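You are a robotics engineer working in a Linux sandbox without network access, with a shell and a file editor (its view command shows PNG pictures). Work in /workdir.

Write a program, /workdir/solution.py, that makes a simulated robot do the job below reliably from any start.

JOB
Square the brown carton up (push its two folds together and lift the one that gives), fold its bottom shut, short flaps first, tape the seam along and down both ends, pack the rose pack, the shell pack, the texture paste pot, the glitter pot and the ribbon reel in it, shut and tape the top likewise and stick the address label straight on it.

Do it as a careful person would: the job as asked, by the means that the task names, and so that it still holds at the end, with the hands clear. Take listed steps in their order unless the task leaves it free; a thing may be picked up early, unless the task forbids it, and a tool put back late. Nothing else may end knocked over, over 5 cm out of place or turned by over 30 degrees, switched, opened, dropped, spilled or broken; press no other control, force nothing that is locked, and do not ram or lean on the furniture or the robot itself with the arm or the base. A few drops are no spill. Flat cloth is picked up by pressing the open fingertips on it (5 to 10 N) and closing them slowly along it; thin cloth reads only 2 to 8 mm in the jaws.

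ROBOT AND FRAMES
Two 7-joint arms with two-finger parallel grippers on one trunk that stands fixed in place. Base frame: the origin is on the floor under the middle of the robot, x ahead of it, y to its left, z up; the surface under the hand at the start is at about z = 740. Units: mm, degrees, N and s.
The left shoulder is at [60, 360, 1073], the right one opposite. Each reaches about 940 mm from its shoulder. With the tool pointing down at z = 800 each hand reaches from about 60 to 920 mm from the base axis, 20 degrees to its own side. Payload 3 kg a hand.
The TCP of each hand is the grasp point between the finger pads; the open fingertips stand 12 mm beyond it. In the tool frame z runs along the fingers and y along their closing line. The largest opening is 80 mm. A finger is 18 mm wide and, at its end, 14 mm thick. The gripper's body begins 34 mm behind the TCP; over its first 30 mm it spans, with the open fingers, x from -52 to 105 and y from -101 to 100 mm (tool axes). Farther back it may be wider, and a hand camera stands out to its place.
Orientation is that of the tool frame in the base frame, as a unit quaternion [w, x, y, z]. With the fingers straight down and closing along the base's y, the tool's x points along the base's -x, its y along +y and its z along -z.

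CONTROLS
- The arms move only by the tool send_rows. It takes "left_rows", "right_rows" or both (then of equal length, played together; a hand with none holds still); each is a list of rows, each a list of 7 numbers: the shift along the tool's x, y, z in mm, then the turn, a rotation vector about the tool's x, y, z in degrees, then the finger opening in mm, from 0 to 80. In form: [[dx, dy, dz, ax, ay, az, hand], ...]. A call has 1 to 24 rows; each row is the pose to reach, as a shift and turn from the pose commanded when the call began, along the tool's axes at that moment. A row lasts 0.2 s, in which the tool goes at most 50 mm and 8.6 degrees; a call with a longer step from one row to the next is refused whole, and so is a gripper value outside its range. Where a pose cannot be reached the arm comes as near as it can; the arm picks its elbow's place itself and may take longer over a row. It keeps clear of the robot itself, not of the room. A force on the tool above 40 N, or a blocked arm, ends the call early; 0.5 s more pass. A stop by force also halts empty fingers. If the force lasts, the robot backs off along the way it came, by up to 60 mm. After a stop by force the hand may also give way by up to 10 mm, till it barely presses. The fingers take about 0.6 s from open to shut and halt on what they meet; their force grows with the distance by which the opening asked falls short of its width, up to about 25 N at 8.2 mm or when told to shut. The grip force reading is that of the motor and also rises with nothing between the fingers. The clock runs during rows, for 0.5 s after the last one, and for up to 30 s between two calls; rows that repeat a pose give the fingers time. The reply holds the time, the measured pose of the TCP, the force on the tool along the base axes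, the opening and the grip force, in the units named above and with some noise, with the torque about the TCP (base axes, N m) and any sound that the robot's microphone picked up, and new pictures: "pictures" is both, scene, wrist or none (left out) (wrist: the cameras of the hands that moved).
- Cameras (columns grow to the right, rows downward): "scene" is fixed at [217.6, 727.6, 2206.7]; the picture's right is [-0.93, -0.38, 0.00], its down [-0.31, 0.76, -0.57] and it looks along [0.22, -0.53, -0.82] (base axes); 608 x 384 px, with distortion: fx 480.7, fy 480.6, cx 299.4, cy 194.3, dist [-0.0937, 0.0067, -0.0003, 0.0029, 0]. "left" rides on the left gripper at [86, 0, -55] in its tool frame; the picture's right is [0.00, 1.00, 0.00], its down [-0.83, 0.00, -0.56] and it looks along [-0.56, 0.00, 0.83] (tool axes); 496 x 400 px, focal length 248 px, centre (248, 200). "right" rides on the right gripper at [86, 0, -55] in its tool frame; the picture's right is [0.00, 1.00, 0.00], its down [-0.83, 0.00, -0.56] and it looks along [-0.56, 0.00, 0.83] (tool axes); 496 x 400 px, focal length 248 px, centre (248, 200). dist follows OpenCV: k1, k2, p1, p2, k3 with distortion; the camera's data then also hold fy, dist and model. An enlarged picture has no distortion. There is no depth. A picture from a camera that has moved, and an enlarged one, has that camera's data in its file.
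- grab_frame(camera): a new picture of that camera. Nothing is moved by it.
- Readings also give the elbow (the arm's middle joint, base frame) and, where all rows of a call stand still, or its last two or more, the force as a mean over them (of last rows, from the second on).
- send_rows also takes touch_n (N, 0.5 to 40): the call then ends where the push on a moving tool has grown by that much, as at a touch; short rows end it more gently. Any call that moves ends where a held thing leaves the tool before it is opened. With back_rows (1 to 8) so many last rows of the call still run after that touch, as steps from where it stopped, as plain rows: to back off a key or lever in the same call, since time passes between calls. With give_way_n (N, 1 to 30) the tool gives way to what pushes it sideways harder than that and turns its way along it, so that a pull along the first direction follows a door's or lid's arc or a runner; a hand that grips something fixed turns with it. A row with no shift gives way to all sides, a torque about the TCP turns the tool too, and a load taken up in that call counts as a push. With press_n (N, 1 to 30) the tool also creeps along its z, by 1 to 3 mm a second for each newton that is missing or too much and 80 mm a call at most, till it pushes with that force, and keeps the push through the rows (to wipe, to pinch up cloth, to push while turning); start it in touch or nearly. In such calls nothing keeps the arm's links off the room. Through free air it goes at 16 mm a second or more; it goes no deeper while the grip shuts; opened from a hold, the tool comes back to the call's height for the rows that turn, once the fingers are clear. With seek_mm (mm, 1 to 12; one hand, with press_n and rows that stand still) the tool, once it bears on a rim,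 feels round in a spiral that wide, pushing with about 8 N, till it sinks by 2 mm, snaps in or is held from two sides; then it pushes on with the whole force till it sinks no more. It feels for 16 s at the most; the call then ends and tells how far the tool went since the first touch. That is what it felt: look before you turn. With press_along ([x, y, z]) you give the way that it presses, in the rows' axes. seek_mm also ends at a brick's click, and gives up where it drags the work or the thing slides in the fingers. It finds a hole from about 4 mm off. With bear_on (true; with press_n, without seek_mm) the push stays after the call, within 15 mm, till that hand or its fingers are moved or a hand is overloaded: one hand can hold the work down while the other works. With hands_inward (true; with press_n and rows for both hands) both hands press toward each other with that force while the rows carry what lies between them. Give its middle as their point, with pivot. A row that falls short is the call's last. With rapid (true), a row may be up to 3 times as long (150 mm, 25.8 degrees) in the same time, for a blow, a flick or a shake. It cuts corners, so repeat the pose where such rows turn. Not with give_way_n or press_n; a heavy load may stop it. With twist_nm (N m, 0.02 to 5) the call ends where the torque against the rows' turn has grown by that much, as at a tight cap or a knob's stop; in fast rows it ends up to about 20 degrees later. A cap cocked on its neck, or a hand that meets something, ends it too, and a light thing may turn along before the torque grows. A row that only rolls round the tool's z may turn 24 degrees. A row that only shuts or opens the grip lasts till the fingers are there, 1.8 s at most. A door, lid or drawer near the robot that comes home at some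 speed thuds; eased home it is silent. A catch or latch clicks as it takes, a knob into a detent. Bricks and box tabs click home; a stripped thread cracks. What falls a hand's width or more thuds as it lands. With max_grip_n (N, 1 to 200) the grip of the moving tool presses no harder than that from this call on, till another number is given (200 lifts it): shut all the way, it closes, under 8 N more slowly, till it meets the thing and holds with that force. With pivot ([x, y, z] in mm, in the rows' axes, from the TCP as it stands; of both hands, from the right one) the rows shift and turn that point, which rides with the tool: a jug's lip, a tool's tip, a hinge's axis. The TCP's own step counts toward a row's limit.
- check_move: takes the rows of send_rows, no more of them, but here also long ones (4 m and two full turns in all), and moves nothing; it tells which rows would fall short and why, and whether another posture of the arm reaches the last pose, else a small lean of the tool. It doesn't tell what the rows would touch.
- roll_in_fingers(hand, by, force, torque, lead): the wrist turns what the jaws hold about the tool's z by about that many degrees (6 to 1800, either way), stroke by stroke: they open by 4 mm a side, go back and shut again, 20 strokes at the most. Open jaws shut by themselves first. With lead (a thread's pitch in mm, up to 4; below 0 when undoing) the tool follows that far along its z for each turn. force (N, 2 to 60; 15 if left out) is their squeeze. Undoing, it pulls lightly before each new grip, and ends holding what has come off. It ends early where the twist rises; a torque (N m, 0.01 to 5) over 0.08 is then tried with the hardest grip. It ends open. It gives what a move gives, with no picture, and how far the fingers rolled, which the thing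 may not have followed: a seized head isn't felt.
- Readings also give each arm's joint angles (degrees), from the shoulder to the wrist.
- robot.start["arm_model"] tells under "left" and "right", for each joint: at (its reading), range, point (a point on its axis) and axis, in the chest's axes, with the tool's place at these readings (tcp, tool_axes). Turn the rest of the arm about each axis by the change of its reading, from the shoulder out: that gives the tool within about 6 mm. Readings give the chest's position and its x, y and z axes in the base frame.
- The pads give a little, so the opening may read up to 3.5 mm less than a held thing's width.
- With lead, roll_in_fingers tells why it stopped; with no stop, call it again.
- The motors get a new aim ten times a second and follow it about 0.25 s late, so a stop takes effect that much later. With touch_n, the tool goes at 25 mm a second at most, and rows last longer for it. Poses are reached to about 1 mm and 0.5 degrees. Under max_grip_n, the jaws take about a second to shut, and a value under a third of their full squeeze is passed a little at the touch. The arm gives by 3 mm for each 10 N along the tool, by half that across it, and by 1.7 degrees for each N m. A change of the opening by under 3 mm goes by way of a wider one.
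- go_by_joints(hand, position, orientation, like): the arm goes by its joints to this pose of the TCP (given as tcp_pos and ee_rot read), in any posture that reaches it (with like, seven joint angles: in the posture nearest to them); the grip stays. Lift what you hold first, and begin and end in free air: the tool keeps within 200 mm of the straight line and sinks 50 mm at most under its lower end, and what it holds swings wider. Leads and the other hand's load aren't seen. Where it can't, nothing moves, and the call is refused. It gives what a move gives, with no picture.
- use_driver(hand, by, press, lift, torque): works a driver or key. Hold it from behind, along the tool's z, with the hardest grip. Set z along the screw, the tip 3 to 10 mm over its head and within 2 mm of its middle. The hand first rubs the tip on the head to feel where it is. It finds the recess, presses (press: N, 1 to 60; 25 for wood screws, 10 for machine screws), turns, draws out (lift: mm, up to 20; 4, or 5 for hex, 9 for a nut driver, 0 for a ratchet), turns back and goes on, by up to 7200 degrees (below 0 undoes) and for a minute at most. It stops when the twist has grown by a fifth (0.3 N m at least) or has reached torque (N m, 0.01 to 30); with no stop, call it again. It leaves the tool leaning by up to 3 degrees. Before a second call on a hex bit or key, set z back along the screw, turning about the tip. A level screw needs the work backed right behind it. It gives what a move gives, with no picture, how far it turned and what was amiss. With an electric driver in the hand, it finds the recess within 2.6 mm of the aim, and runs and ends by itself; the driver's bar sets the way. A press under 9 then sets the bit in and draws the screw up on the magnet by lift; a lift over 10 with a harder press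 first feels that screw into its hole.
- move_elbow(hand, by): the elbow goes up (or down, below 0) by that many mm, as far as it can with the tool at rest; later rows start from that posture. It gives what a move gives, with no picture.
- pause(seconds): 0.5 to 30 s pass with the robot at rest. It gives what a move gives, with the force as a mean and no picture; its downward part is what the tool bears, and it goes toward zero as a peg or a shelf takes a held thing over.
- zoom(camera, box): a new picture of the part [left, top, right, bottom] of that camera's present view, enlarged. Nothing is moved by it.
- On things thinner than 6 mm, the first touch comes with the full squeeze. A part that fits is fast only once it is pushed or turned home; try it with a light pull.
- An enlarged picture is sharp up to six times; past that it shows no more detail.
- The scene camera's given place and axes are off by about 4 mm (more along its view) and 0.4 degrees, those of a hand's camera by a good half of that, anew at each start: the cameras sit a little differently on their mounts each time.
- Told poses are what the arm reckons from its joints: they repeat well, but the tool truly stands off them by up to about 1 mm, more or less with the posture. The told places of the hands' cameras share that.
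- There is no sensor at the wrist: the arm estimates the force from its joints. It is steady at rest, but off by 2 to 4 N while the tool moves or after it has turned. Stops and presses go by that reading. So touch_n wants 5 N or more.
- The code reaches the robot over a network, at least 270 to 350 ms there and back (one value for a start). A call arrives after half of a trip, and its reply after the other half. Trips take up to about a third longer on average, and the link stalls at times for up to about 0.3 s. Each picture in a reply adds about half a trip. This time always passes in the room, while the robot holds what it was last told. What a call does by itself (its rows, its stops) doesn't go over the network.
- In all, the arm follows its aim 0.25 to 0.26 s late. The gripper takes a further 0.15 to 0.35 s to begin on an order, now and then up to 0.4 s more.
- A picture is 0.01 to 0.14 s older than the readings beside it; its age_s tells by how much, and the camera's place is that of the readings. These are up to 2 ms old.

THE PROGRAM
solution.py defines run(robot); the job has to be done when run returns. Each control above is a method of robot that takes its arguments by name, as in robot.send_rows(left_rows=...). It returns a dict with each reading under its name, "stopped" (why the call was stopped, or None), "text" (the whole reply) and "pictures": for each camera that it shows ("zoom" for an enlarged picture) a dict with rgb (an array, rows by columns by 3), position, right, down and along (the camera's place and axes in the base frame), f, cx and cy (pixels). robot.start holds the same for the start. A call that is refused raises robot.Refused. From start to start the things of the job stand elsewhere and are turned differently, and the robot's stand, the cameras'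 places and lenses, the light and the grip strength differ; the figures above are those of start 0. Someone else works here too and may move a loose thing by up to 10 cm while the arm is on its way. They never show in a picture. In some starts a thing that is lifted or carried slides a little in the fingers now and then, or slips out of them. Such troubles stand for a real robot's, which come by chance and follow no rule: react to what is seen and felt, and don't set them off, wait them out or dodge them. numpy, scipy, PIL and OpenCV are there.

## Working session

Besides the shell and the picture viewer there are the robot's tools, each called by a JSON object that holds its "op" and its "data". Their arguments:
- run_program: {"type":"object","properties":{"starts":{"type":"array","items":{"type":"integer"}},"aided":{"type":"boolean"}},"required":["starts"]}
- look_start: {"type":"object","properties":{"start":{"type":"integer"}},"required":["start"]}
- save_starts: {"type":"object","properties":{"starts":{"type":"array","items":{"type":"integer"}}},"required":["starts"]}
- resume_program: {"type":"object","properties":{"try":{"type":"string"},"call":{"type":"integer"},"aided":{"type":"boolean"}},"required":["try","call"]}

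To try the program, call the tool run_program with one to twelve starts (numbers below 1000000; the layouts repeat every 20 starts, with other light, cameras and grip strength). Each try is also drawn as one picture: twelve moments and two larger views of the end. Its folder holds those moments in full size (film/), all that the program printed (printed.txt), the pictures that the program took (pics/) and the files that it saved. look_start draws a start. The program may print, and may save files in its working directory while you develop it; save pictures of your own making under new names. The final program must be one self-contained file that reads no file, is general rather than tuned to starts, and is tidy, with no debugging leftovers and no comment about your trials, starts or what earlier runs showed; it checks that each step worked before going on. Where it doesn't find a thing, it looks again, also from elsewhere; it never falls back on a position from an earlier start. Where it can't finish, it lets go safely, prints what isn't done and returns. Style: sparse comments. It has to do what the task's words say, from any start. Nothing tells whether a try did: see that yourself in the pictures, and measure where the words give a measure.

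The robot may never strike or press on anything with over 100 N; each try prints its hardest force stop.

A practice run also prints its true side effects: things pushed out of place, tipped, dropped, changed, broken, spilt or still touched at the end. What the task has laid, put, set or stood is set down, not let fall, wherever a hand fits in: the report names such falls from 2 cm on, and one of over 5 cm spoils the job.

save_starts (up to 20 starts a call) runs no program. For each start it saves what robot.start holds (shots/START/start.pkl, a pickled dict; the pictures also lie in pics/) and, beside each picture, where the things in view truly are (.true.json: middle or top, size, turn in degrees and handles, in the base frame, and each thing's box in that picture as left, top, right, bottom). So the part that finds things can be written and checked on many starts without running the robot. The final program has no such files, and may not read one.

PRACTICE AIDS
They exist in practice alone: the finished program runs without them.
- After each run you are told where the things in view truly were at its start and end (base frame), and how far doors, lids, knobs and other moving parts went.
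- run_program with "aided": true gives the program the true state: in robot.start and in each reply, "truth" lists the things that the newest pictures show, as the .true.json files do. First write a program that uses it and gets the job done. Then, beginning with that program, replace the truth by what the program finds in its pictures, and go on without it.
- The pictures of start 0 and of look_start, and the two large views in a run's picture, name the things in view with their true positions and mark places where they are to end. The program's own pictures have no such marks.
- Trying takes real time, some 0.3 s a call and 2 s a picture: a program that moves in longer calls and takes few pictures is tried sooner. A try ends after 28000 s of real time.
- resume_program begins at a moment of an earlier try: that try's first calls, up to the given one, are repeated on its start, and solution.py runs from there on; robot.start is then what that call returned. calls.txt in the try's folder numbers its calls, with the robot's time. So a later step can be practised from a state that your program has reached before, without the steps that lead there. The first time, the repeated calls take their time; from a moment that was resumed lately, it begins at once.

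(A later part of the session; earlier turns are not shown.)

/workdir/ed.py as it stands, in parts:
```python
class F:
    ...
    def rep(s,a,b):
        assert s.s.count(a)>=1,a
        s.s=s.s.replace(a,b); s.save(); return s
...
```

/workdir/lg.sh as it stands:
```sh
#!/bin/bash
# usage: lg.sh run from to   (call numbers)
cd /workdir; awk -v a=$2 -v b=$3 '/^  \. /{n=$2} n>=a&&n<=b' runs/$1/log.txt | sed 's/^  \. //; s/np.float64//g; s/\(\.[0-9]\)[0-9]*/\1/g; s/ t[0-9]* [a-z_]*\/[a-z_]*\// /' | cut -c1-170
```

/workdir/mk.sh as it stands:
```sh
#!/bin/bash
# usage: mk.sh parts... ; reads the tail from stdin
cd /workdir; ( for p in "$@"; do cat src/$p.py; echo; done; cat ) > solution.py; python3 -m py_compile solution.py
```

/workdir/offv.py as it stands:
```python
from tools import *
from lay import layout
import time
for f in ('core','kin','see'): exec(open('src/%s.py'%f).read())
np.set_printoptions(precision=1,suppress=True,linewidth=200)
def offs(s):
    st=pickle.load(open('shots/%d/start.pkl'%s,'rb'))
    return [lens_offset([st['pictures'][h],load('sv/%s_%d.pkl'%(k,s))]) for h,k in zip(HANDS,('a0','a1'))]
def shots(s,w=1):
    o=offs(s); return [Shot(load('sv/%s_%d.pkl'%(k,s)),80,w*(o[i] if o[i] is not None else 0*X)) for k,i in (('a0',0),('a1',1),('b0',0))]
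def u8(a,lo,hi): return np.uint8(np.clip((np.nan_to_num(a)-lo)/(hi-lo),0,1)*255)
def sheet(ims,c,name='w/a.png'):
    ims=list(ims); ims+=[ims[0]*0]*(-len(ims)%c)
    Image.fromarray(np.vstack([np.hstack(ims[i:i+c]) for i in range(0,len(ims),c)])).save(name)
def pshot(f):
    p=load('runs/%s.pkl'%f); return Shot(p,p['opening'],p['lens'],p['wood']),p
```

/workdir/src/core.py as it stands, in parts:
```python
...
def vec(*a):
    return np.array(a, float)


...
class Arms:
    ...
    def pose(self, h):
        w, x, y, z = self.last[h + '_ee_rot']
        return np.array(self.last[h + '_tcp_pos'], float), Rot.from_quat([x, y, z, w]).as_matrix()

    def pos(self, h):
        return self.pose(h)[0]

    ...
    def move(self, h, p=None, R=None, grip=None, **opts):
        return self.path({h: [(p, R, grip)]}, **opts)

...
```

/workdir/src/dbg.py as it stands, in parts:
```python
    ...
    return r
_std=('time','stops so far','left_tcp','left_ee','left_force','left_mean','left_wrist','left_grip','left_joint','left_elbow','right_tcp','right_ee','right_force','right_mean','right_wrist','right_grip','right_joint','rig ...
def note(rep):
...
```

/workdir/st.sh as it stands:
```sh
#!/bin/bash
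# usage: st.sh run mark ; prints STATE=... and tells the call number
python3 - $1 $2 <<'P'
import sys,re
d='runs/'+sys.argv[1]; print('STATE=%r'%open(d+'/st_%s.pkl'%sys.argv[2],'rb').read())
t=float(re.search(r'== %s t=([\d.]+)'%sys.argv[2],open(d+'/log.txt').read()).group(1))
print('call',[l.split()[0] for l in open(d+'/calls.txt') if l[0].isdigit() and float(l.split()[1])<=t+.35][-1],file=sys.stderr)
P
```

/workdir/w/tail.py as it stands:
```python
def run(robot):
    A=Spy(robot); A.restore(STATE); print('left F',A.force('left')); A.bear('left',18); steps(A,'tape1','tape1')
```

```bash
cd /workdir && cat src/see.py src/kin.py; cat ed.py
```

```text
TABLE = 740.0
LENS = vec(86, 0, -55)
PAD = vec(45, 38.6, 94.3)

# Colours as (red - green, blue - green) in log units, relative to the table's wood.
WHITE, PINK, BLUE, PURPLE = vec(-.20, .28), vec(.02, .24), vec(-.50, .44), vec(-.16, .52)
MINT, YELLOW = vec(-.64, .18), vec(-.05, -.33)

# Telling colour, length, width and height.
GOODS = {'rose pack': (PINK, 80, 50, 30), 'shell pack': (BLUE, 70, 45, 26), 'texture paste pot': (MINT, 52, 52, 40),
         'glitter pot': (YELLOW, 38, 38, 38), 'ribbon reel': (PURPLE, 52, 52, 26)}


def heading(deg):
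    return turn(Z, deg) @ X


def azimuth(v):
    return float(np.degrees(np.arctan2(v[1], v[0])))


def wrap(deg, period=360):
    return (deg + period / 2) % period - period / 2


def disc(r):
    return cv2.getStructuringElement(cv2.MORPH_ELLIPSE, (2 * int(r) + 1,) * 2)


class Place:
    """A level frame: a lies along its heading and b to the left of that."""

    skew = width = 0.0

    def __init__(self, mid, deg, z):
        self.mid, self.deg = vec(mid[0], mid[1], z), deg
        self.a, self.b = heading(deg), heading(deg + 90)

    def at(self, a=0.0, b=0.0, z=0.0):
        return self.mid + a * self.a + b * self.b + z * Z

    def place(self, a=0.0, b=0.0, z=0.0, deg=0.0):
        return Place(self.at(a, b), self.deg + deg, self.mid[2] + z)

    def near(self, other, within):
        return other is not None and np.linalg.norm(other.mid - self.mid) < within


def lens_offset(pics):
    """How far a hand camera sits off its told place, in its own axes, from where it sees the open finger pads."""
    grey = np.max([np.asarray(p['rgb'], np.float32).max(axis=2) for p in pics], axis=0)
    f, cx, cy = (pics[0][k] for k in ('f', 'cx', 'cy'))
    rays = []
    for s in (-1, 1):
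        u, v = int(cx + s * f * PAD[0] / PAD[2]) - 45, int(cy + f * PAD[1] / PAD[2]) - 55
        part = cv2.GaussianBlur(grey[v:v + 110, u:u + 90], (0, 0), 0.8)
        dark = np.median(part[45:65, 37:53])
        mask = cv2.morphologyEx(np.uint8(part < dark + 0.45 * (np.median(part) - dark)), cv2.MORPH_OPEN, disc(2))
        rims = cv2.findContours(mask, cv2.RETR_EXTERNAL, cv2.CHAIN_APPROX_NONE)[0]
        m = cv2.moments(max(rims, key=cv2.contourArea)) if rims else {'m00': 0}
        if not 1500 < m['m00'] * (248 / f) ** 2 < 2900:
            return None
        rays.append(vec((u + 0.5 + m['m10'] / m['m00'] - cx) / f, (v + 0.5 + m['m01'] / m['m00'] - cy) / f, 1))
    if abs(rays[0][1] - rays[1][1]) > 0.015:
        return None
    return PAD * vec(0, 1, 1) - (rays[0] + rays[1]) * PAD[0] / (rays[1][0] - rays[0][0])


class Shot:
    """A hand camera's picture as brightness and two colour differences, all relative to the wood."""

    def __init__(self, pic, opening, offset, wood=None):
        self.axes = np.array([pic['right'], pic['down'], pic['along']], float)
        self.eye = np.array(pic['position'], float) + offset @ self.axes
        self.f, self.centre = pic['f'], vec(pic['cx'], pic['cy']) - 0.5
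        r, g, b = np.log(np.asarray(pic['rgb'], np.float32) + 8).transpose(2, 0, 1)
        tone = np.dstack([g, r - g, b - g])
        hidden = np.zeros(g.shape, np.uint8)
        for s in (-1, 1):
            u = 1.08 * opening - 3
            finger = [(u, 272), (1.2 * u + 52, 272), (1.5 * u + 125, 345), (1.8 * u + 150, 400), (u + 20, 400), (u, 350)]
            cv2.fillPoly(hidden, [np.int32([(self.centre[0] + s * x, y) for x, y in finger])], 1)
        soft = cv2.blur(tone, (5, 5))[hidden == 0]
        brown = soft[(soft[:, 1] - soft[:, 2] > 0.3) & (np.abs(soft[:, 1] + soft[:, 2] + 0.1) < 0.2)]
        base = np.median(brown if len(brown) > 500 else soft, axis=0)
        self.wood = base[1:] if wood is None else wood
        self.tone = tone - np.float32([base[0], *self.wood])
        self.tone[hidden > 0] = np.nan

    def at(self, points):
        """The tones seen at these points (rows x columns x 3); nan where they are out of sight."""
        d = (points - self.eye) @ self.axes.T
        uv = np.float32(self.centre + self.f * d[..., :2] / np.maximum(d[..., 2:], 1))
        return cv2.remap(self.tone, uv[..., 0], uv[..., 1], cv2.INTER_LINEAR, borderValue=(np.nan,) * 3)


class Plan:
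    """A shot laid out on the level plane at height z."""

    def __init__(self, shot, z, low=(200, -950), high=(1100, 600), step=2.0):
        self.low, self.step, self.z = np.array(low[:2], float), step, z
        x, y = np.meshgrid(np.arange(low[0], high[0], step), np.arange(low[1], high[1], step))
        self.points = np.dstack([x, y, np.full_like(x, z)])
        tone = shot.at(self.points)
        self.seen = np.isfinite(tone[..., 0])
        self.tone = np.nan_to_num(tone)
        self.light, self.red, self.blue = self.tone.transpose(2, 0, 1)

    def like(self, colour, within):
        return np.hypot(self.red - colour[0], self.blue - colour[1]) < within

    def patches(self, mask, close=0, clean=0, least=100):
        """(middle, long side, short side, heading of the long side, mask) of each patch."""
        mask = cv2.morphologyEx(np.uint8(mask), cv2.MORPH_CLOSE, disc(close / self.step))
        cv2.drawContours(mask, cv2.findContours(mask, cv2.RETR_EXTERNAL, cv2.CHAIN_APPROX_SIMPLE)[0], -1, 1, -1)
        mask = cv2.morphologyEx(mask, cv2.MORPH_OPEN, disc(clean / self.step))
        for rim in cv2.findContours(mask, cv2.RETR_EXTERNAL, cv2.CHAIN_APPROX_SIMPLE)[0]:
            if cv2.contourArea(rim) * self.step ** 2 >= least:
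                mid, (w, h), deg = cv2.minAreaRect(rim)
                yield (vec(*(self.low + self.step * np.array(mid)), self.z), self.step * max(w, h), self.step * min(w, h),
                       deg + 90 * (h > w), cv2.drawContours(np.zeros_like(mask), [rim], 0, 1, -1))


def cardness(tone):
    """About 1 on brown card, which is a shade greener than the wood, and about 0 on all else."""
    green, warm = -tone[..., 1] - tone[..., 2], tone[..., 1] - tone[..., 2]
    return np.clip(green / 0.05, -0.4, 1.6) * np.clip((warm + 0.2) / 0.1, 0, 1)


def spot_card(shot, z, size, near, within, headings):
    """The rough middle and heading of a level rectangle of card, and how well it stands out."""
    step = 4.0
    r = int(np.hypot(*size) / 2 / step) + 6
    plan = Plan(shot, z, near - within - r * step, near + within + r * step, step / 2)
    card = cv2.resize(cardness(cv2.blur(plan.tone, (3, 3))), None, fx=0.5, fy=0.5, interpolation=cv2.INTER_AREA)
    x, y = np.meshgrid(*[np.arange(-r, r + 1) * step] * 2)
    best = (-1,)
    for deg in headings:
        c, s, _ = heading(deg)
        out = np.maximum(np.abs(x * c + y * s) - size[0] / 2, np.abs(y * c - x * s) - size[1] / 2)
        inner, outer = (out < 0) & (out > -18), (out > 0) & (out < 18)
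        fit = cv2.matchTemplate(card, np.float32(inner / inner.sum() - outer / outer.sum()), cv2.TM_CCORR)
        _, score, _, at = cv2.minMaxLoc(fit)
        if score > best[0]:
            best = score, vec(*(plan.low + step * (np.array(at) + r + 0.25)), z), deg
    return best


def edge_pair(shot, mid, deg, length, gap, reach=10.0, slack=3.0, swing=5.0, slope=0.0):
    """Two parallel card edges, gap apart and about deg in heading: their sideways shift, heading, gap and strength."""
    along, across = heading(deg), heading(deg + 90)
    pixel = np.linalg.norm(shot.eye - mid) / shot.f
    s = np.linspace(-length / 2, length / 2, 60)
    pad = int(2 * (slack + 8 * pixel))
    t = np.arange(-int(2 * reach) - pad, int(2 * reach) + pad + 1) / 2
    best = (-np.inf,)
    for lean in np.arange(-swing, swing + 0.1, 0.5):
        sides = []
        for side in (-1, 1):
            offset = side * gap / 2 / np.cos(np.radians(lean)) + t + s[:, None] * np.tan(np.radians(lean))
            tone = shot.at(mid + side * slope / 2 * Z + s[:, None, None] * along + offset[..., None] * across)
            hue = -side * gaussian_filter1d(cardness(tone), 4 * pixel, order=1) * 10 * pixel
            light = gaussian_filter1d(tone[..., 0], 1.4 * pixel, order=1) * 3.5 * pixel
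            light = np.abs(np.nan_to_num(light).reshape(5, 12, -1).mean(axis=1))
            sides.append(np.nan_to_num(hue).mean(axis=0) + 0.6 * (light / (light + 0.08)).mean(axis=0))
        for d in range(-int(2 * slack), int(2 * slack) + 1):
            one, other = np.roll(sides[0], d)[pad:-pad], np.roll(sides[1], -d)[pad:-pad]
            both = one + other - 0.15 * (d / 2 / slack) ** 2
            k = np.argmax(both)
            if both[k] > best[0]:
                best = both[k], t[pad + k], deg + lean, gap + d, min(one[k], other[k])
    return best[1:]


def find_flat(shot, near=vec(650, -250, 0), within=300):
    """The flat carton's middle and its heading from the left fold to the right one."""
    score, mid, deg = spot_card(shot, TABLE + 8, (343, 241), near, within, range(0, 180, 3))
    if score < 0.35:
        return None
    shift, lean, _, _ = edge_pair(shot, mid, deg, 320, 241)
    mid = mid + shift * heading(deg + 90)
    shift, deg, _, _ = edge_pair(shot, mid, lean - 90, 220, 340.5, slack=1.5, swing=2)
    mid, deg = mid + shift * heading(lean), deg + 90
    s, t = np.meshgrid(np.arange(18, 44), np.r_[-112:-58:2, 58:112:2])
    slots = [np.nan_to_num(shot.at(mid - s[..., None] * heading(d) + t[..., None] * heading(d + 90))[..., 0])
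             for d in (deg, deg + 180)]
    depth = [np.mean(np.median(v, axis=1) - v.min(axis=1)) for v in slots]
    return Place(mid, wrap(deg + 180 * np.argmax(depth)), TABLE) if abs(depth[0] - depth[1]) > 0.08 else None


def find_box(shot, near, within, size, sides, ends):
    """The carton seen from above, where its outline lies at these heights along the sides and at both ends."""
    above = shot.eye[2] - TABLE
    outline = size[0] * (above - sides) / (above - np.mean(ends)), size[1]
    score, mid, deg = spot_card(shot, TABLE + sides, outline, near.mid, within, near.deg + np.arange(-45, 46, 3))
    shift, lean, width, one = edge_pair(shot, mid, deg, size[0] - 30, size[1], reach=16, slack=size[2])
    mid = vec(*(mid + shift * heading(deg + 90))[:2], TABLE + np.mean(ends))
    shift, deg, _, _ = edge_pair(shot, mid, lean - 90, 122, size[0], 22, 1.5, 9, ends[1] - ends[0])
    box = Place(mid + shift * heading(lean), lean, TABLE)
    box.skew, box.width = deg + 90 - lean, width
    return box if score > 0.3 and one > 0.3 else None


def find_gun(shot):
    """The middle of the tape roll and the heading from the handle to the head."""
    def teal(z):
        plan = Plan(shot, z, step=1.5)
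        return list(plan.patches((plan.red < -0.6) & (plan.blue > 0.05), close=3, clean=4, least=1200))

    for hub, long, short, *_ in teal(TABLE + 55):
        if 62 < short and long < 84:
            for mid, long, short, deg, _ in teal(TABLE + 38):
                deg += 180 * ((hub - mid) @ heading(deg) < 0)
                if long > 85 and short < 50 and np.linalg.norm((hub - 122 * heading(deg) - 27 * heading(deg + 90) - mid)[:2]) < 30:
                    return Place(hub, wrap(deg), TABLE)
    return None


def gun_in_hand(shot, p, R):
    """The gun's droop about the closing line and its place along the fingers, from the handle's apparent width."""
    rows = np.arange(10, 260, 2)
    tone = shot.tone[rows]
    widths = ((tone[..., 1] < -0.45) & (tone[..., 2] > 0)).sum(axis=1)
    if widths.min() < 40 or tone[:, int(shot.centre[0]), 0].min() < -1.8:
        return None
    sound = np.abs(np.polyval(siegelslopes(widths, rows), rows) - widths) < 2.5
    widths = np.polyval(np.polyfit(rows[sound], widths[sound], 1), rows)
    rays = shot.axes[2] + np.outer((rows - shot.centre[1]) / shot.f, shot.axes[1])
    x, _, z = ((shot.eye + rays * (22 * shot.f / widths)[:, None] - p) @ R).T
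    slope, height = np.polyfit(x, z, 1)
    return -np.degrees(np.arctan(slope)) - 1, height + 9.5


def is_taped(shot, top, end):
    """Whether tape lies on that half of the seam and runs at least 35 mm down that end."""
    def stripe(points):
        tone = shot.at(np.array(points)[:, None] + np.arange(-60, 61, 2)[:, None] * top.b)
        return np.nanmedian(tone[:, 23:38], axis=1) - np.nanmedian(tone[:, np.r_[:11, -11:0]], axis=1)

    seam = stripe([top.at(end * a) for a in range(0, 90, 3)])
    tail = stripe([top.at(end * (HALF_LONG + CARD / 2), 0, -z) for z in range(14, 36, 3)])
    return np.mean(np.linalg.norm(seam, axis=1) > 0.1) > 0.8 and np.all(tail[:, 1] - tail[:, 2] > 0.2)


def find_front(shot):
    """The x of the table's front edge."""
    plan = Plan(shot, TABLE, (220, -700), (640, 100))
    rise = np.abs(plan.light[:, 3:] - plan.light[:, :-3]) * (plan.seen[:, 3:] & plan.seen[:, :-3])
    return 223.0 + 2 * np.argmax(np.median(rise, axis=0))


def find_good(shot, name, near, within):
    """A thing's top face at about the height of near, headed along its long side."""
    colour, length, width, _ = GOODS[name]
    plan = Plan(shot, near[2], near - within, near + within, 1.0 if within > 150 else 0.5)
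    tinted = plan.like(colour, 0.2 if name.endswith('pot') else 0.14)
    face = tinted if name.endswith('pot') else tinted | plan.like(WHITE, 0.11) | plan.like((WHITE + colour) / 2, 0.11)
    found = []
    for *_, mask in plan.patches(face & plan.seen & (plan.light > -1.2), close=3, clean=6, least=500):
        bright = plan.light > np.percentile(plan.light[mask > 0], 85) - (0.22 if name.endswith('pot') else 0.45)
        for mid, long, short, deg, top in plan.patches((mask > 0) & bright, close=4, clean=7, least=500):
            misfit = abs(long - length) + abs(short - width)
            if misfit < 20 and tinted[top > 0].mean() > 0.05:
                found.append((misfit, Place(mid, deg, near[2])))
    return min(found, key=lambda f: f[0])[1] if found else None


def lies_in(shot, box, name):
    plan = Plan(shot, TABLE + 50, box.mid - 130, box.mid + 130, 1.0)
    inside = np.all(np.abs((plan.points - box.mid) @ np.c_[box.a, box.b]) < (100, 70), axis=2)
    return cv2.erode(np.uint8(plan.like(GOODS[name][0], 0.14) & inside), np.ones((2, 2))).sum() > 220


def find_label(shot, near, within):
    """The label at the height of near, headed along its long side and away from the robot."""
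    plan = Plan(shot, near[2], near - within, near + within, 1.0 if within > 150 else 0.5)
    for *_, mask in plan.patches(plan.like(WHITE, 0.13) & (plan.light > -1.2), close=3, clean=12, least=4000):
        bright = plan.light > np.percentile(plan.light[mask > 0], 95) - 0.4
        for mid, long, short, deg, _ in plan.patches((mask > 0) & bright, close=3, clean=12, least=4000):
            if abs(long - 92) < 8 and abs(short - 62) < 8:
                return Place(mid, wrap(deg, 180), near[2])
    return None


class Bench:
    """How much room the table leaves between the things on it."""

    def __init__(self, shots, front, flat):
        self.front = front
        plans = [Plan(shot, TABLE, step=4.0) for shot in shots]
        self.low, points = plans[0].low, plans[0].points
        free = (np.abs((points - flat.mid) @ flat.a) < 180) & (np.abs((points - flat.mid) @ flat.b) < 130)
        free |= points[..., 0] < front + 8
        board = False
        for plan in plans:
            light, red, blue = cv2.blur(plan.tone, (3, 3)).transpose(2, 0, 1)
            board |= (red + blue < -0.02) & (red - blue < -0.05) & (np.hypot(red, blue) < 0.2)
            free |= plan.seen & (np.hypot(red, blue) < 0.14) & (light > -0.8)
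        taken = cv2.morphologyEx(np.uint8(~free), cv2.MORPH_OPEN, disc(2))
        taken |= cv2.morphologyEx(np.uint8(~free | board), cv2.MORPH_OPEN, disc(2)) & cv2.dilate(taken, disc(6))
        self.room = 4 * cv2.distanceTransform(1 - taken, cv2.DIST_L2, 5)

    def spots(self, margin, nearest):
        return np.array([(x, y) for x in np.arange(max(self.front + margin, nearest), 700, 10) for y in range(-440, -120, 8)])

    def clear(self, mids, deg, points):
        """For each middle, the least distance to a thing from these points about it."""
        at = np.reshape(mids, (-1, 1, 2)) + np.array(points) @ turn(Z, deg)[:2, :2].T
        i, j = np.clip(np.int32((at - self.low) / 4 + 0.5), 0, np.array(self.room.shape[::-1]) - 1).transpose(2, 0, 1)
        return self.room[j, i].min(axis=1)


def field(a0, a1, b0, b1):
    return [(a, b) for a in np.linspace(a0, a1, int((a1 - a0) / 25) + 2) for b in np.linspace(b0, b1, int((b1 - b0) / 25) + 2)]


class Chain:
    """Kinematics of one arm in the base frame, for many postures at once."""

    def __init__(self, start, hand):
        m = start['arm_model'][hand]
        C, c = np.array(start['chest axes'], float).T, np.array(start['chest position'], float)
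        self.at = np.array(m['at'], float)
        self.lo, self.hi = np.array(m['range'], float).T
        self.points = np.array(m['point'], float) @ C.T + c
        self.axes = np.array([unit(C @ np.array(a)) for a in m['axis']])
        self.skews = np.array([np.cross(np.eye(3), a) for a in self.axes])
        self.tcp = C @ np.array(m['tcp'], float) + c
        self.R = Rot.from_matrix(C @ np.array(m['tool_axes'], float).T).as_matrix()
        self.seeds = np.array([[15 - s, 25, s, 115, w, 55, r]
                               for s in (-50, 0, 50) for w in (-80, 0, 80) for r in (-150, -45, 60)], float)

    def forward(self, q):
        a = np.radians(q - self.at)[:, :, None, None]
        turns = np.eye(3) + np.sin(a) * self.skews + (1 - np.cos(a)) * (self.skews @ self.skews)
        R, t = np.tile(np.eye(3), (len(q), 1, 1)), 0.0
        points, axes = np.zeros((2, len(q), 7, 3))
        for i in range(7):
            points[:, i], axes[:, i] = R @ self.points[i] + t, R @ self.axes[i]
            R = R @ turns[:, i]
            t = points[:, i] - R @ self.points[i]
        return R @ self.tcp + t, R @ self.R, points, axes

    def inverse(self, p, R, q, rounds):
        """The postures reached from q, and how many degrees each has to spare (below 0: not reached)."""
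        mid, half = (self.lo + self.hi) / 2, (self.hi - self.lo) / 2
        for k in range(rounds + 1):
            p1, R1, points, axes = self.forward(q)
            err = np.c_[(p - p1) / 300, Rot.from_matrix(R @ R1.transpose(0, 2, 1)).as_rotvec()]
            size = np.linalg.norm(err, axis=1)
            if k == rounds:
                break
            Jt = np.concatenate([np.cross(axes, p1[:, None] - points) / 300, axes], axis=2)
            J = Jt.transpose(0, 2, 1)
            Ji = Jt @ np.linalg.inv(J @ Jt + 2e-3 * np.eye(6))
            dq = Ji @ (err * np.minimum(1, 0.6 / (size[:, None] + 1e-9)))[..., None]
            if k < rounds - 3:
                strain = ((q - mid) / half) ** 5 + q * vec(0, 0, 0.002, 0, 0, 0, 0)
                dq -= 0.4 * (np.eye(7) - Ji @ J) @ strain[..., None]
            q = np.clip(q + np.degrees(np.clip(dq[..., 0], -0.6, 0.6)), self.lo, self.hi)
        spare = np.minimum(np.minimum(q - self.lo, self.hi - q).min(axis=1), (q[:, 3] - 28) / 2)
        return q, np.where(size < 0.006, spare, -1 - 100 * size)

    def follow(self, poses, seeds=None):
        """The best first posture for passing through poses, and the least it has to spare on the way."""
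        first, spare = self.inverse(*poses[0][:2], self.seeds if seeds is None else seeds, 25)
        q = first
        for (p0, R0, *_), (p1, R1, *_) in zip(poses, poses[1:]):
            r = Rot.from_matrix(R0.T @ R1).as_rotvec()
            n = int(max(np.linalg.norm(p1 - p0) / 80, np.linalg.norm(r) / 0.3)) + 1
            for i in range(1, n + 1):
                q, s = self.inverse(p0 + (p1 - p0) * i / n, R0 @ Rot.from_rotvec(r * i / n).as_matrix(), q, 7)
                spare = np.minimum(spare, s)
        k = np.argmax(np.minimum(spare, 25) - 0.05 * np.abs(first[:, 2]))
        return first[k], spare[k]
class F:
    def __init__(s,n): s.n='/workdir/src/%s.py'%n; s.s=open(s.n).read()
    def rep(s,a,b):
        assert s.s.count(a)>=1,a
        s.s=s.s.replace(a,b); s.save(); return s
    def cut(s,a,b,new):
        i=s.s.index(a); j=s.s.index(b,i+1) if b else len(s.s)
        s.s=s.s[:i]+new+s.s[j:]; s.save(); return s
    def add(s,new): s.s+=new; s.save(); return s
    def save(s): open(s.n,'w').write(s.s)
```

```bash
cd /workdir && sed -i "s/^_std=('time',/_std=('left_still pressing','time',/" src/dbg.py && ls runs | tail -6 && grep -v "still pressing" runs/063_start115/log.txt | grep " l \[" | sed 's/^  \. //' | cut -c1-170; grep -n "still pressing" runs/063_start115/log.txt | head -3
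```

```text
061_start110
061_start115
062_start106
062_start110
062_start115
063_start115
1 t240 bear:143 | l [472 -220 929] F[5 0 18] w59.6
19 t286 tape/use_gun/roll_tape:968 | l [537 -148 929] F[4 -2 2] w59.9 Lz 2 q[-48 15 43 124]
20 t288 use_gun/roll_tape/bear:143 | l [537 -148 929] F[3 -1 16] w59.9 Lz 18 q[-48 15 43 124]
25 t306 tape/use_gun:922 | l [529 -108 1049] F[5 1 -2] w59.9 Lz -2 q[-55 -28 31 153]
26 t307 use_gun/park/rise:610 | l [529 -108 1051] F[5 0 -2] w59.9
27 t310 use_gun/park/ready:160 | l [410 359 1116] F[2 -1 1] w59.9
3:   note: left_still pressing with: 18
5:   note: left_still pressing with: 18
7:   note: left_still pressing with: 18
```

```bash
cd /workdir && grep -v "still pressing" runs/062_start110/log.txt | grep " l \[" | sed 's/^  \. //' | grep "fold:\(8[0-9][0-9]\)\|bear\|tape\|use_gun" | cut -c1-150 | head -24; head -c 1500 runs/062_start110/calls.txt; grep -n "bear_on" runs/062_start110/calls.txt | head -2 | cut -c1-600
```

```text
80 t189 fold:839 | l [554 -234 974] F[-1 -1 0] w80.0
81 t191 fold:840 | l [554 -235 917] F[-1 -1 5] w80.0
83 t199 fold:842 | l [540 -153 969] F[0 -2 1] w0.0
84 t204 fold:843 | l [554 -228 935] F[2 -4 8] w0.0
85 t206 fold:844 | l [485 -262 994] F[1 -1 0] w79.8
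86 t209 fold:845 | l [488 -274 928] F[0 1 16] w59.4
109 t263 tape/use_gun/roll_tape:962 | l [546 -209 960] F[-1 -1 1] w59.8
110 t265 tape/use_gun/roll_tape:963 | l [547 -209 929] F[0 -1 3] w59.8
117 t288 tape/use_gun:915 | l [538 -168 1069] F[0 0 1] w59.8
118 t291 use_gun/park/ready:155 | l [412 359 1126] F[-1 0 0] w59.8
367 t856 fold:839 | l [546 -245 905] F[1 -1 0] w80.0
368 t858 fold:840 | l [547 -244 848] F[3 -1 6] w80.0
370 t865 fold:842 | l [526 -164 898] F[1 -1 2] w0.0
371 t870 fold:843 | l [544 -239 864] F[2 -2 6] w0.0
372 t873 fold:844 | l [479 -278 925] F[0 -1 0] w79.8
373 t875 fold:845 | l [482 -289 859] F[-1 5 20] w59.7
396 t930 tape/use_gun/roll_tape:962 | l [528 -218 890] F[1 -1 0] w59.8
397 t931 tape/use_gun/roll_tape:963 | l [529 -218 860] F[0 0 5] w59.8
404 t953 tape/use_gun:915 | l [516 -177 999] F[1 -1 1] w59.8
405 t954 use_gun/park/rise:605 | l [514 -177 1070] F[0 -1 0] w59.8
406 t958 use_gun/park/ready:155 | l [404 361 1126] F[-1 -1 0] w59.8
419 t990 tape/ready:155 | l [485 -293 979] F[1 -2 0] w59.8
420 t994 tape:894 | l [486 -293 860] F[-2 5 20] w60.0
438 t1040 tape/use_gun/roll_tape:962 | l [534 -214 891] F[2 -1 1] w59.8
1 2.3 s send_rows
2 2.7 s grab_frame
3 4.5 s send_rows
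4 4.9 s grab_frame
5 5.5 s grab_frame
6 9.9 s send_rows
7 12.4 s send_rows
8 12.9 s grab_frame
9 15.7 s send_rows
10 16.9 s send_rows
11 18.6 s send_rows
12 20.7 s send_rows
13 22.0 s send_rows
14 24.3 s send_rows
15 26.5 s send_rows
16 26.9 s grab_frame
17 29.9 s send_rows
18 33.6 s send_rows
19 35.7 s send_rows
20 37.9 s send_rows
21 39.0 s send_rows
22 41.9 s send_rows
23 43.9 s send_rows
24 45.7 s send_rows
25 47.3 s send_rows
26 49.1 s send_rows
27 51.2 s send_rows
28 53.7 s send_rows
29 56.0 s send_rows
30 58.3 s send_rows
31 60.3 s send_rows
32 61.6 s send_rows
33 64.2 s send_rows
34 69.8 s send_rows
35 72.6 s send_rows
36 77.4 s send_rows
37 79.2 s send_rows
38 83.0 s send_rows
39 84.5 s send_rows
40 86.6 s send_rows
41 87.0 s grab_frame
42 91.5 s send_rows
43 95.8 s send_rows
44 98.4 s send_rows
45 100.5 s send_rows
46 106.2 s send_rows
47 107.3 s send_rows
48 108.8 s send_rows
49 111.8 s send_rows
50 115.9 s send_rows
51 119.9 s send_rows
52 120.3 s grab_frame
53 124.5 s send_rows
54 126.1 s send_rows
55 128.3 s send_rows
56 133.2 s send_rows
57 135.2 s send_rows
58 136.8 s send_rows
59 138.9 s send_rows
60 139.2 s grab_frame
61 143.4 s send_rows
62 144.9 s send_rows
63 146.6 s send_rows
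64 150.8 s send_rows
65 153.0 s send_rows
66 154.2 s send_rows
67 158.1 s send_rows
68 158.4 s grab_frame
69 162.8 s send_rows
70 164.3 s send_rows
71 165.9 s send_rows
72 170.0 s send_rows
73 172.3 s send_rows
74 173.3 s send_r
```

```bash
cd /workdir && python3 - <<'E'
from ed import F
F('core').rep("""        self.move(h, hold=7, press_n=newtons, press_along=[*map(float, -self.aim[h][1][2])], bear_on=True)
        self.aim[h] = self.pose(h)
""","""        p, R = self.aim[h]
        self.move(h, hold=7, press_n=newtons, press_along=[*map(float, -R[2])], bear_on=True)
        self.aim[h] = vec(p[0], p[1], self.pos(h)[2] - GIVE * newtons), R
""").rep("HANDS = ('left', 'right')\n","HANDS = ('left', 'right')\nGIVE = 0.55  # mm a newton by which a pressing hand stays short of its aim\n")
F('job').rep("((19, 9), (74, 62))","((19, 9), (70, 62))").rep("(550, 620), (15, 9)","(550, 620), (13, 9)")
E
(./st.sh 053_start2 fold1; cat w/tail.py) | ./mk.sh core kin see job dbg spy
```

```text
call 103
```

{"op": "resume_program", "data": {"try": "053_start2", "call": 103, "aided": true}}

```text
start 2: the program ran to its end; ended at 332 s after 39 calls; force stops 0; side effects: none; picture: runs/064_start2/film.png
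truly, at the start (base frame, mm): brown carton middle [667.0, -186.0, 742.0], turned -88.0 degrees; rose pack middle [526.0, 189.0, 761.0], turned -105.0 degrees; brown carton inside top [622.0, -188.0, 813.0], turned -88.0 degrees; shell pack middle [496.0, 73.0, 759.0], turned -105.0 degrees; texture paste pot middle [618.0, 186.0, 766.0], turned -105.0 degrees; glitter pot middle [598.0, 109.0, 765.0], turned -105.0 degrees; ribbon reel middle [578.0, 31.0, 759.0], turned -105.0 degrees; address label middle [735.0, 115.0, 815.0], turned -71.0 degrees; order board middle [555.0, 120.0, 743.0], turned -105.0 degrees; brown carton back bottom flap middle [586.0, -330.0, 751.0], turned to 0.0 degrees (shut 90.0, open 0.0); brown carton right bottom flap middle [591.0, -360.0, 744.0], turned to -0.0 degrees (shut 90.0, open 0.0); brown carton front bottom flap middle [581.0, -190.0, 742.0], turned to 0.0 degrees (shut 90.0, open 0.0); label feeder middle [771.0, 128.0, 777.0], turned -71.0 degrees; brown carton left bottom flap middle [583.0, -160.0, 748.0], turned to 0.0 degrees (shut 90.0, open 0.0); brown carton back wall middle [672.0, -326.0, 751.0], turned to 178.0 degrees (shut 90.0, open 0.0); brown carton right wall middle [674.0, -356.0, 744.0], turned to 2.0 degrees (shut 90.0, open 0.0)
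truly, at the end (base frame, mm): brown carton middle [566.0, -265.0, 861.0], turned 10.0 degrees; rose pack middle [526.0, 189.0, 761.0], turned -105.0 degrees; brown carton inside top [554.0, -194.0, 906.0], turned 10.0 degrees; shell pack middle [496.0, 73.0, 759.0], turned -105.0 degrees; texture paste pot middle [618.0, 186.0, 766.0], turned -105.0 degrees; glitter pot middle [598.0, 109.0, 765.0], turned -105.0 degrees; ribbon reel middle [578.0, 31.0, 759.0], turned -105.0 degrees; address label middle [735.0, 115.0, 815.0], turned -71.0 degrees; brown carton right bottom flap middle [621.0, -182.0, 908.0], turned to 90.0 degrees (shut 90.0, open 0.0); brown carton right wall middle [657.0, -177.0, 861.0], turned to 87.7 degrees (shut 90.0, open 0.0); brown carton back bottom flap middle [553.0, -158.0, 912.0], turned to 90.3 degrees (shut 90.0, open 0.0); brown carton front bottom flap middle [560.0, -230.0, 912.0], turned to 90.3 degrees (shut 90.0, open 0.0); brown carton back wall middle [547.0, -123.0, 861.0], turned to 92.3 degrees (shut 90.0, open 0.0); brown carton right top flap middle [657.0, -177.0, 779.0], turned to -0.0 degrees (shut 90.0, open 0.0); brown carton left bottom flap middle [491.0, -206.0, 908.0], turned to 90.0 degrees (shut 90.0, open 0.0); carton leaflet middle [933.0, -232.0, 873.0], turned -91.0 degrees
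truly, parts that move: brown carton back bottom flap turns from 90 (shut) to 0 (open) degrees: 0 at the start, 0 to 90.3 on the way, 90.3 at the end; brown carton right bottom flap turns from 90 (shut) to 0 (open) degrees: -0 at the start, -0 to 90 on the way, 90 at the end; brown carton front bottom flap turns from 90 (shut) to 0 (open) degrees: 0 at the start, 0 to 90.3 on the way, 90.3 at the end; brown carton left bottom flap turns from 90 (shut) to 0 (open) degrees: 0 at the start, 0 to 90 on the way, 90 at the end; brown carton back wall turns from 90 (shut) to 0 (open) degrees: 178 at the start, 92.1 to 178 on the way, 92.3 at the end; brown carton right wall turns from 90 (shut) to 0 (open) degrees: 2 at the start, 2 to 87.8 on the way, 87.7 at the end; brown carton left wall turns from 90 (shut) to 0 (open) degrees: 87.9 at the start, 87.7 to 87.9 on the way, 87.7 at the end; brown carton left top flap turns from 90 (shut) to 0 (open) degrees: 0 at the start, 0 to 0 on the way, 0 at the end
```

```bash
cd /workdir && ./lg.sh 064_start2 9 27; python3 - 064_start2 < tails.py; cat tails.py
```

```text
9 take_gun:890 | r [604 -546 769] F[0 -1 0] w22.0 Lz 19 q[-48 39 27 118]
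10 take_gun:893 | r [604 -546 1069] F[1 -2 -5] w22.0 Lz 17 q[-60 7 43 113]
11 roll_tape:943 | r [724 -186 1137] F[1 -5 -4] w22.0 Lz 18 q[-38 43 48 86]
  p2 right tape/use_gun/roll_tape
    moved teal tape gun [625. -529. 769.] -> [741. -183. 1110.] 78.0 90 [956.0, 1264.0]
    in hand ((0.7), (0.0)) (array([-27.4, 17.7, 0.3]), 90) grip 20.1
13 roll:940 | r [714 -169 1026] F[0 -4 -5] w22.0 Lz 19 q[-34 50 44 89]
14 roll:940 | r [676 -175 1075] F[4 -5 -5] w23.9 Lz 19 q[-41 40 49 99] heard: rip
15 roll:940 | r [590 -189 1099] F[1 -4 -6] w22.0 Lz 17 q[-57 25 58 118]
16 roll_tape:965 | r [591 -189 1092] F[-1 1 -1] w22.0 Lz 17 q[-56 26 58 118] heard: rip
17 roll:940 | r [551 -195 1090] F[-1 0 6] w22.0 Lz 17 q[-62 18 60 126] heard: rip
18 roll_tape:970 | l [546 -136 940] F[-1 1 3] w60.1 Lz 3 q[-62 18 60 126]
19 bear:145 | l [545 -136 928] F[-1 2 11] w60.1 Lz 18 q[-62 18 60 126]
20 roll:940 | r [334 -230 1054] F[0 0 -2] w22.0 Lz 18 q[-68 -25 50 161] heard: rip, rip, rip
21 roll:940 | r [290 -238 1004] F[0 0 -4] w22.0 Lz 17 q[-70 -20 50 167]
22 roll:940 | r [307 -234 961] F[-5 0 -5] w24.5 Lz 18 q[-72 -1 54 164] heard: rip, rip
23 roll:940 | r [357 -226 1152] F[0 0 -4] w24.2 Lz 18 q[-64 -37 41 156] heard: snap
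24 t293 tape/use_gun:924 | l [539 -95 1060] F[0 1 0] w60.1 Lz -0 q[-64 -37 41 156]
25 ready:162 | l [410 359 1124] F[-3 3 3] w60.1
26 t302 tape/use_gun:926 | r [558 -421 1099] F[-1 2 -2] w22.0 Lz 2 q[-61 -14 51 124]
27 ready:162 | r [597 -546 1060] F[0 2 -3] w22.0
064_start2: tape1 near 64mm(1.20) tape1 far 66mm(1.01)
import sys,glob
exec(open('offv.py').read()); exec(open('src/job.py').read())
rows=[]
for r in sys.argv[1:]:
    ims=[]; txt=r+':'
    fs=sorted(glob.glob('runs/%s/p*.pkl'%r),key=lambda f:int(f.split('/p')[-1][:-4])); k=0
    for f in fs:
        p=load(f)
        if 'see_tape' in p['by']:
            sh,p=pshot(f[5:-4]); box=Place(p['near']['mid'],p['near']['deg'],TABLE); end=np.sign((sh.eye-box.mid)@box.a)
            H=ON_BOTTOM+(ON_FLAPS if p['step']=='tape1' else ON_BOTTOM)
            s,b=np.meshgrid(np.arange(-100,100,1.),np.arange(-80,80,1.),indexing='ij')
            P=box.mid+box.a*end*(HALF_LONG+1.75+np.minimum(s,0))[...,None]+box.b*b[...,None]+Z*(H-np.maximum(s,0))[...,None]
            t=sh.at(P); w=t[...,1]-t[...,2]; d=np.nanmedian(w[:,68:92],axis=1)-np.nanmedian(np.c_[w[:,20:42],w[:,118:140]],axis=1)
            txt+=' %s %s %dmm(%.2f)'%(p['step'],'far' if end>0 else 'near',10+(d[110:]>.2).sum(),np.median(d[114:136]))
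            sh.tone=np.float32(p['rgb']); ims.append(np.uint8(np.nan_to_num(sh.at(P))))
    sh,p=pshot(fs[-1][5:-4]); box=Place(p['near']['mid'],p['near']['deg'],TABLE)
    if p['step']=='label':
        bx=find_box(sh,box,110,(201,145,2),105,(105,105)); l=find_label(sh,box.at(z=105),130)
        if bx and l: txt+=' label %s %.1f deg'%(np.c_[bx.a,bx.b].T@(l.mid-bx.mid),wrap(l.deg-bx.deg,180)); box=bx
    s,b=np.meshgrid(np.arange(-100,100,1.)*1.15,np.arange(-80,80,1.)*1.15,indexing='ij')
    sh.tone=np.float32(p['rgb']); last=np.uint8(np.nan_to_num(sh.at(box.at(z=105)+s[...,None]*box.a+b[...,None]*box.b)))
    ims=ims[-4:]; rows+=ims+[last*0]*(4-len(ims))+[last]; print(txt)
k=.68; sheet([cv2.resize(i,None,fx=k,fy=k,interpolation=cv2.INTER_AREA) for i in rows],10 if len(rows)>5 else 5)
```

```bash
cd /workdir && ./mk.sh core kin see job main </dev/null && wc solution.py
```

```text
 1214  7849 60225 solution.py
```

{"op": "run_program", "data": {"starts": [200,201]}}

```text
start 200: the program ran to its end; ended at 552 s after 218 calls; force stops 1, the hardest at 40 N; side effects: rose pack was let fall 2 cm into its place; picture: runs/065_start200/film.png
truly, at the start (base frame, mm): brown carton middle [626.0, -282.0, 742.0], turned -112.0 degrees; rose pack middle [578.0, 127.0, 761.0], turned -101.0 degrees; brown carton inside top [585.0, -265.0, 813.0], turned -112.0 degrees; shell pack middle [556.0, 9.0, 759.0], turned -101.0 degrees; texture paste pot middle [670.0, 129.0, 766.0], turned -101.0 degrees; glitter pot middle [655.0, 51.0, 765.0], turned -101.0 degrees; ribbon reel middle [640.0, -28.0, 759.0], turned -101.0 degrees; address label middle [756.0, 55.0, 815.0], turned -91.0 degrees; order board middle [611.0, 59.0, 743.0],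 turned -101.0 degrees; brown carton back bottom flap middle [494.0, -379.0, 751.0], turned to 0.0 degrees (shut 90.0, open 0.0); brown carton right bottom flap middle [486.0, -408.0, 744.0], turned to -0.0 degrees (shut 90.0, open 0.0); brown carton front bottom flap middle [546.0, -249.0, 742.0], turned to 0.0 degrees (shut 90.0, open 0.0); brown carton left bottom flap middle [561.0, -223.0, 748.0], turned to 0.0 degrees (shut 90.0, open 0.0); brown carton back wall middle [574.0, -411.0, 751.0], turned to 178.0 degrees (shut 90.0, open 0.0); brown carton right wall middle [562.0, -439.0, 744.0], turned to 2.0 degrees (shut 90.0, open 0.0); brown carton left wall middle [637.0, -254.0, 748.0], turned to 2.0 degrees (shut 90.0, open 0.0)
truly, at the end (base frame, mm): brown carton middle [579.0, -344.0, 792.0], turned -168.0 degrees; rose pack middle [515.0, -281.0, 762.0], turned -169.0 degrees; brown carton inside top [564.0, -273.0, 748.0], turned -168.0 degrees; shell pack middle [617.0, -268.0, 760.0], turned -170.0 degrees; texture paste pot middle [670.0, 129.0, 766.0], turned -101.0 degrees; glitter pot middle [655.0, 51.0, 765.0], turned -101.0 degrees; ribbon reel middle [640.0, -28.0, 759.0], turned -101.0 degrees; address label middle [756.0, 55.0, 815.0], turned -91.0 degrees; brown carton right top flap middle [462.0, -295.0, 875.0], turned to 0.2 degrees (shut 90.0, open 0.0); brown carton front top flap middle [585.0, -370.0, 866.0], turned to -49.7 degrees (shut 90.0, open 0.0); brown carton right wall middle [462.0, -295.0, 792.0], turned to 87.5 degrees (shut 90.0, open 0.0); brown carton left top flap middle [661.0, -253.0, 875.0], turned to 0.0 degrees (shut 90.0, open 0.0); brown carton back top flap middle [539.0, -178.0, 867.0], turned to -48.8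 degrees (shut 90.0, open 0.0)
truly, parts that move: brown carton back bottom flap turns from 90 (shut) to 0 (open) degrees: 0 at the start, -1.5 to 90.3 on the way, 90 at the end; brown carton right bottom flap turns from 90 (shut) to 0 (open) degrees: -0 at the start, -0 to 113.3 on the way, 89.8 at the end; brown carton front bottom flap turns from 90 (shut) to 0 (open) degrees: 0 at the start, -0.7 to 90.4 on the way, 90.1 at the end; brown carton left bottom flap turns from 90 (shut) to 0 (open) degrees: 0 at the start, 0 to 112.2 on the way, 89.8 at the end; brown carton back wall turns from 90 (shut) to 0 (open) degrees: 178 at the start, 45 to 178 on the way, 92.5 at the end; brown carton right wall turns from 90 (shut) to 0 (open) degrees: 2 at the start, 2 to 135 on the way, 87.5 at the end; brown carton left wall turns from 90 (shut) to 0 (open) degrees: 2 at the start, 2 to 135 on the way, 87.5 at the end; brown carton back top flap turns from 90 (shut) to 0 (open) degrees: 0 at the start, -95.9 to 2.9 on the way, -48.8 at the end
Stopped: the texture paste pot is out of reach. Not done: packing the texture paste pot, packing the glitter pot, packing the ribbon reel, raising the top flaps, folding the top, taping the top, sticking the label on.

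start 201: the program ran to its end; ended at 518 s after 213 calls; force stops 0; side effects: ck flowers broken; picture: runs/065_start201/film.png
truly, at the start (base frame, mm): brown carton middle [657.0, -148.0, 742.0], turned -114.0 degrees; rose pack middle [599.0, 88.0, 761.0], turned 86.0 degrees; brown carton inside top [616.0, -130.0, 813.0], turned -114.0 degrees; shell pack middle [607.0, 208.0, 759.0], turned 86.0 degrees; texture paste pot middle [507.0, 74.0, 766.0], turned 86.0 degrees; glitter pot middle [513.0, 154.0, 765.0], turned 86.0 degrees; ribbon reel middle [518.0, 234.0, 759.0], turned 86.0 degrees; address label middle [708.0, 75.0, 815.0], turned -83.0 degrees; brown carton back bottom flap middle [521.0, -241.0, 751.0], turned to 0.0 degrees (shut 90.0, open 0.0); brown carton back wall middle [600.0, -276.0, 751.0], turned to 178.0 degrees (shut 90.0, open 0.0); brown carton front bottom flap middle [578.0, -113.0, 742.0], turned to 0.0 degrees (shut 90.0, open 0.0); brown carton left bottom flap middle [594.0, -87.0, 748.0], turned to 0.0 degrees (shut 90.0, open 0.0); brown carton left wall middle [669.0, -121.0, 748.0], turned to 2.0 degrees (shut 90.0, open 0.0); order board middle [558.0, 151.0, 743.0], turned 86.0 degrees; brown carton back top flap middle [679.0, -311.0, 751.0], turned to 0.0 degrees (shut 90.0, open 0.0); brown carton front top flap middle [736.0, -183.0, 742.0], turned to 0.0 degrees (shut 90.0, open 0.0)
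truly, at the end (base frame, mm): brown carton middle [569.0, -262.0, 792.0], turned -168.0 degrees; rose pack middle [597.0, 88.0, 761.0], turned 86.0 degrees; brown carton inside top [554.0, -192.0, 748.0], turned -168.0 degrees; shell pack middle [607.0, 208.0, 759.0], turned 86.0 degrees; texture paste pot middle [507.0, 74.0, 766.0], turned 86.0 degrees; glitter pot middle [513.0, 154.0, 765.0], turned 86.0 degrees; ribbon reel middle [518.0, 234.0, 759.0], turned 86.0 degrees; address label middle [708.0, 75.0, 815.0], turned -83.0 degrees; brown carton front top flap middle [575.0, -289.0, 866.0], turned to -50.3 degrees (shut 90.0, open 0.0); brown carton right top flap middle [452.0, -213.0, 875.0], turned to 0.1 degrees (shut 90.0, open 0.0); teal tape gun middle [628.0, -583.0, 769.0], turned 15.0 degrees
truly, parts that move: brown carton back bottom flap turns from 90 (shut) to 0 (open) degrees: 0 at the start, -1.5 to 90.3 on the way, 90.1 at the end; brown carton back wall turns from 90 (shut) to 0 (open) degrees: 178 at the start, 45 to 178 on the way, 92.5 at the end; brown carton front bottom flap turns from 90 (shut) to 0 (open) degrees: 0 at the start, -1 to 90.3 on the way, 90.2 at the end; brown carton left bottom flap turns from 90 (shut) to 0 (open) degrees: 0 at the start, 0 to 114 on the way, 89.8 at the end; brown carton left wall turns from 90 (shut) to 0 (open) degrees: 2 at the start, 2 to 135 on the way, 87.5 at the end; brown carton back top flap turns from 90 (shut) to 0 (open) degrees: 0 at the start, -96.8 to 2 on the way, -49.3 at the end; brown carton front top flap turns from 90 (shut) to 0 (open) degrees: 0 at the start, -98.6 to 2 on the way, -50.3 at the end; brown carton left top flap turns from 90 (shut) to 0 (open) degrees: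 0 at the start, 0 to 0 on the way, 0 at the end
Stopped: a pose is out of reach. Not done: packing the rose pack, packing the shell pack, packing the texture paste pot, packing the glitter pot, packing the ribbon reel, raising the top flaps, folding the top, taping the top, sticking the label on.
```

```bash
cd /workdir; tail -22 runs/065_start201/calls.txt | tr '\n' ';'; ls runs/065_start201/pics | tail -8; ls runs/065_start201/film
```

```text
192 468.6 s send_rows;193 470.4 s send_rows;194 472.3 s send_rows;195 474.5 s send_rows;196 477.2 s send_rows;197 481.5 s go_by_joints;198 484.4 s send_rows;199 484.7 s grab_frame;200 487.5 s send_rows;201 490.3 s send_rows;202 494.7 s send_rows;203 496.5 s send_rows;204 496.8 s grab_frame;205 499.3 s send_rows;206 501.2 s send_rows;207 503.2 s send_rows;208 505.1 s send_rows;209 506.9 s send_rows;210 509.2 s send_rows;211 512.1 s send_rows;212 513.8 s send_rows;213 518.1 s go_by_joints;226_left.json
226_left.png
231_right.json
231_right.png
242_left.json
242_left.png
247_right.json
247_right.png
00_0s.png
01_24s.png
02_46s.png
03_71s.png
04_97s.png
05_125s.png
06_169s.png
07_212s.png
08_271s.png
09_339s.png
10_425s.png
11_518s.png
```

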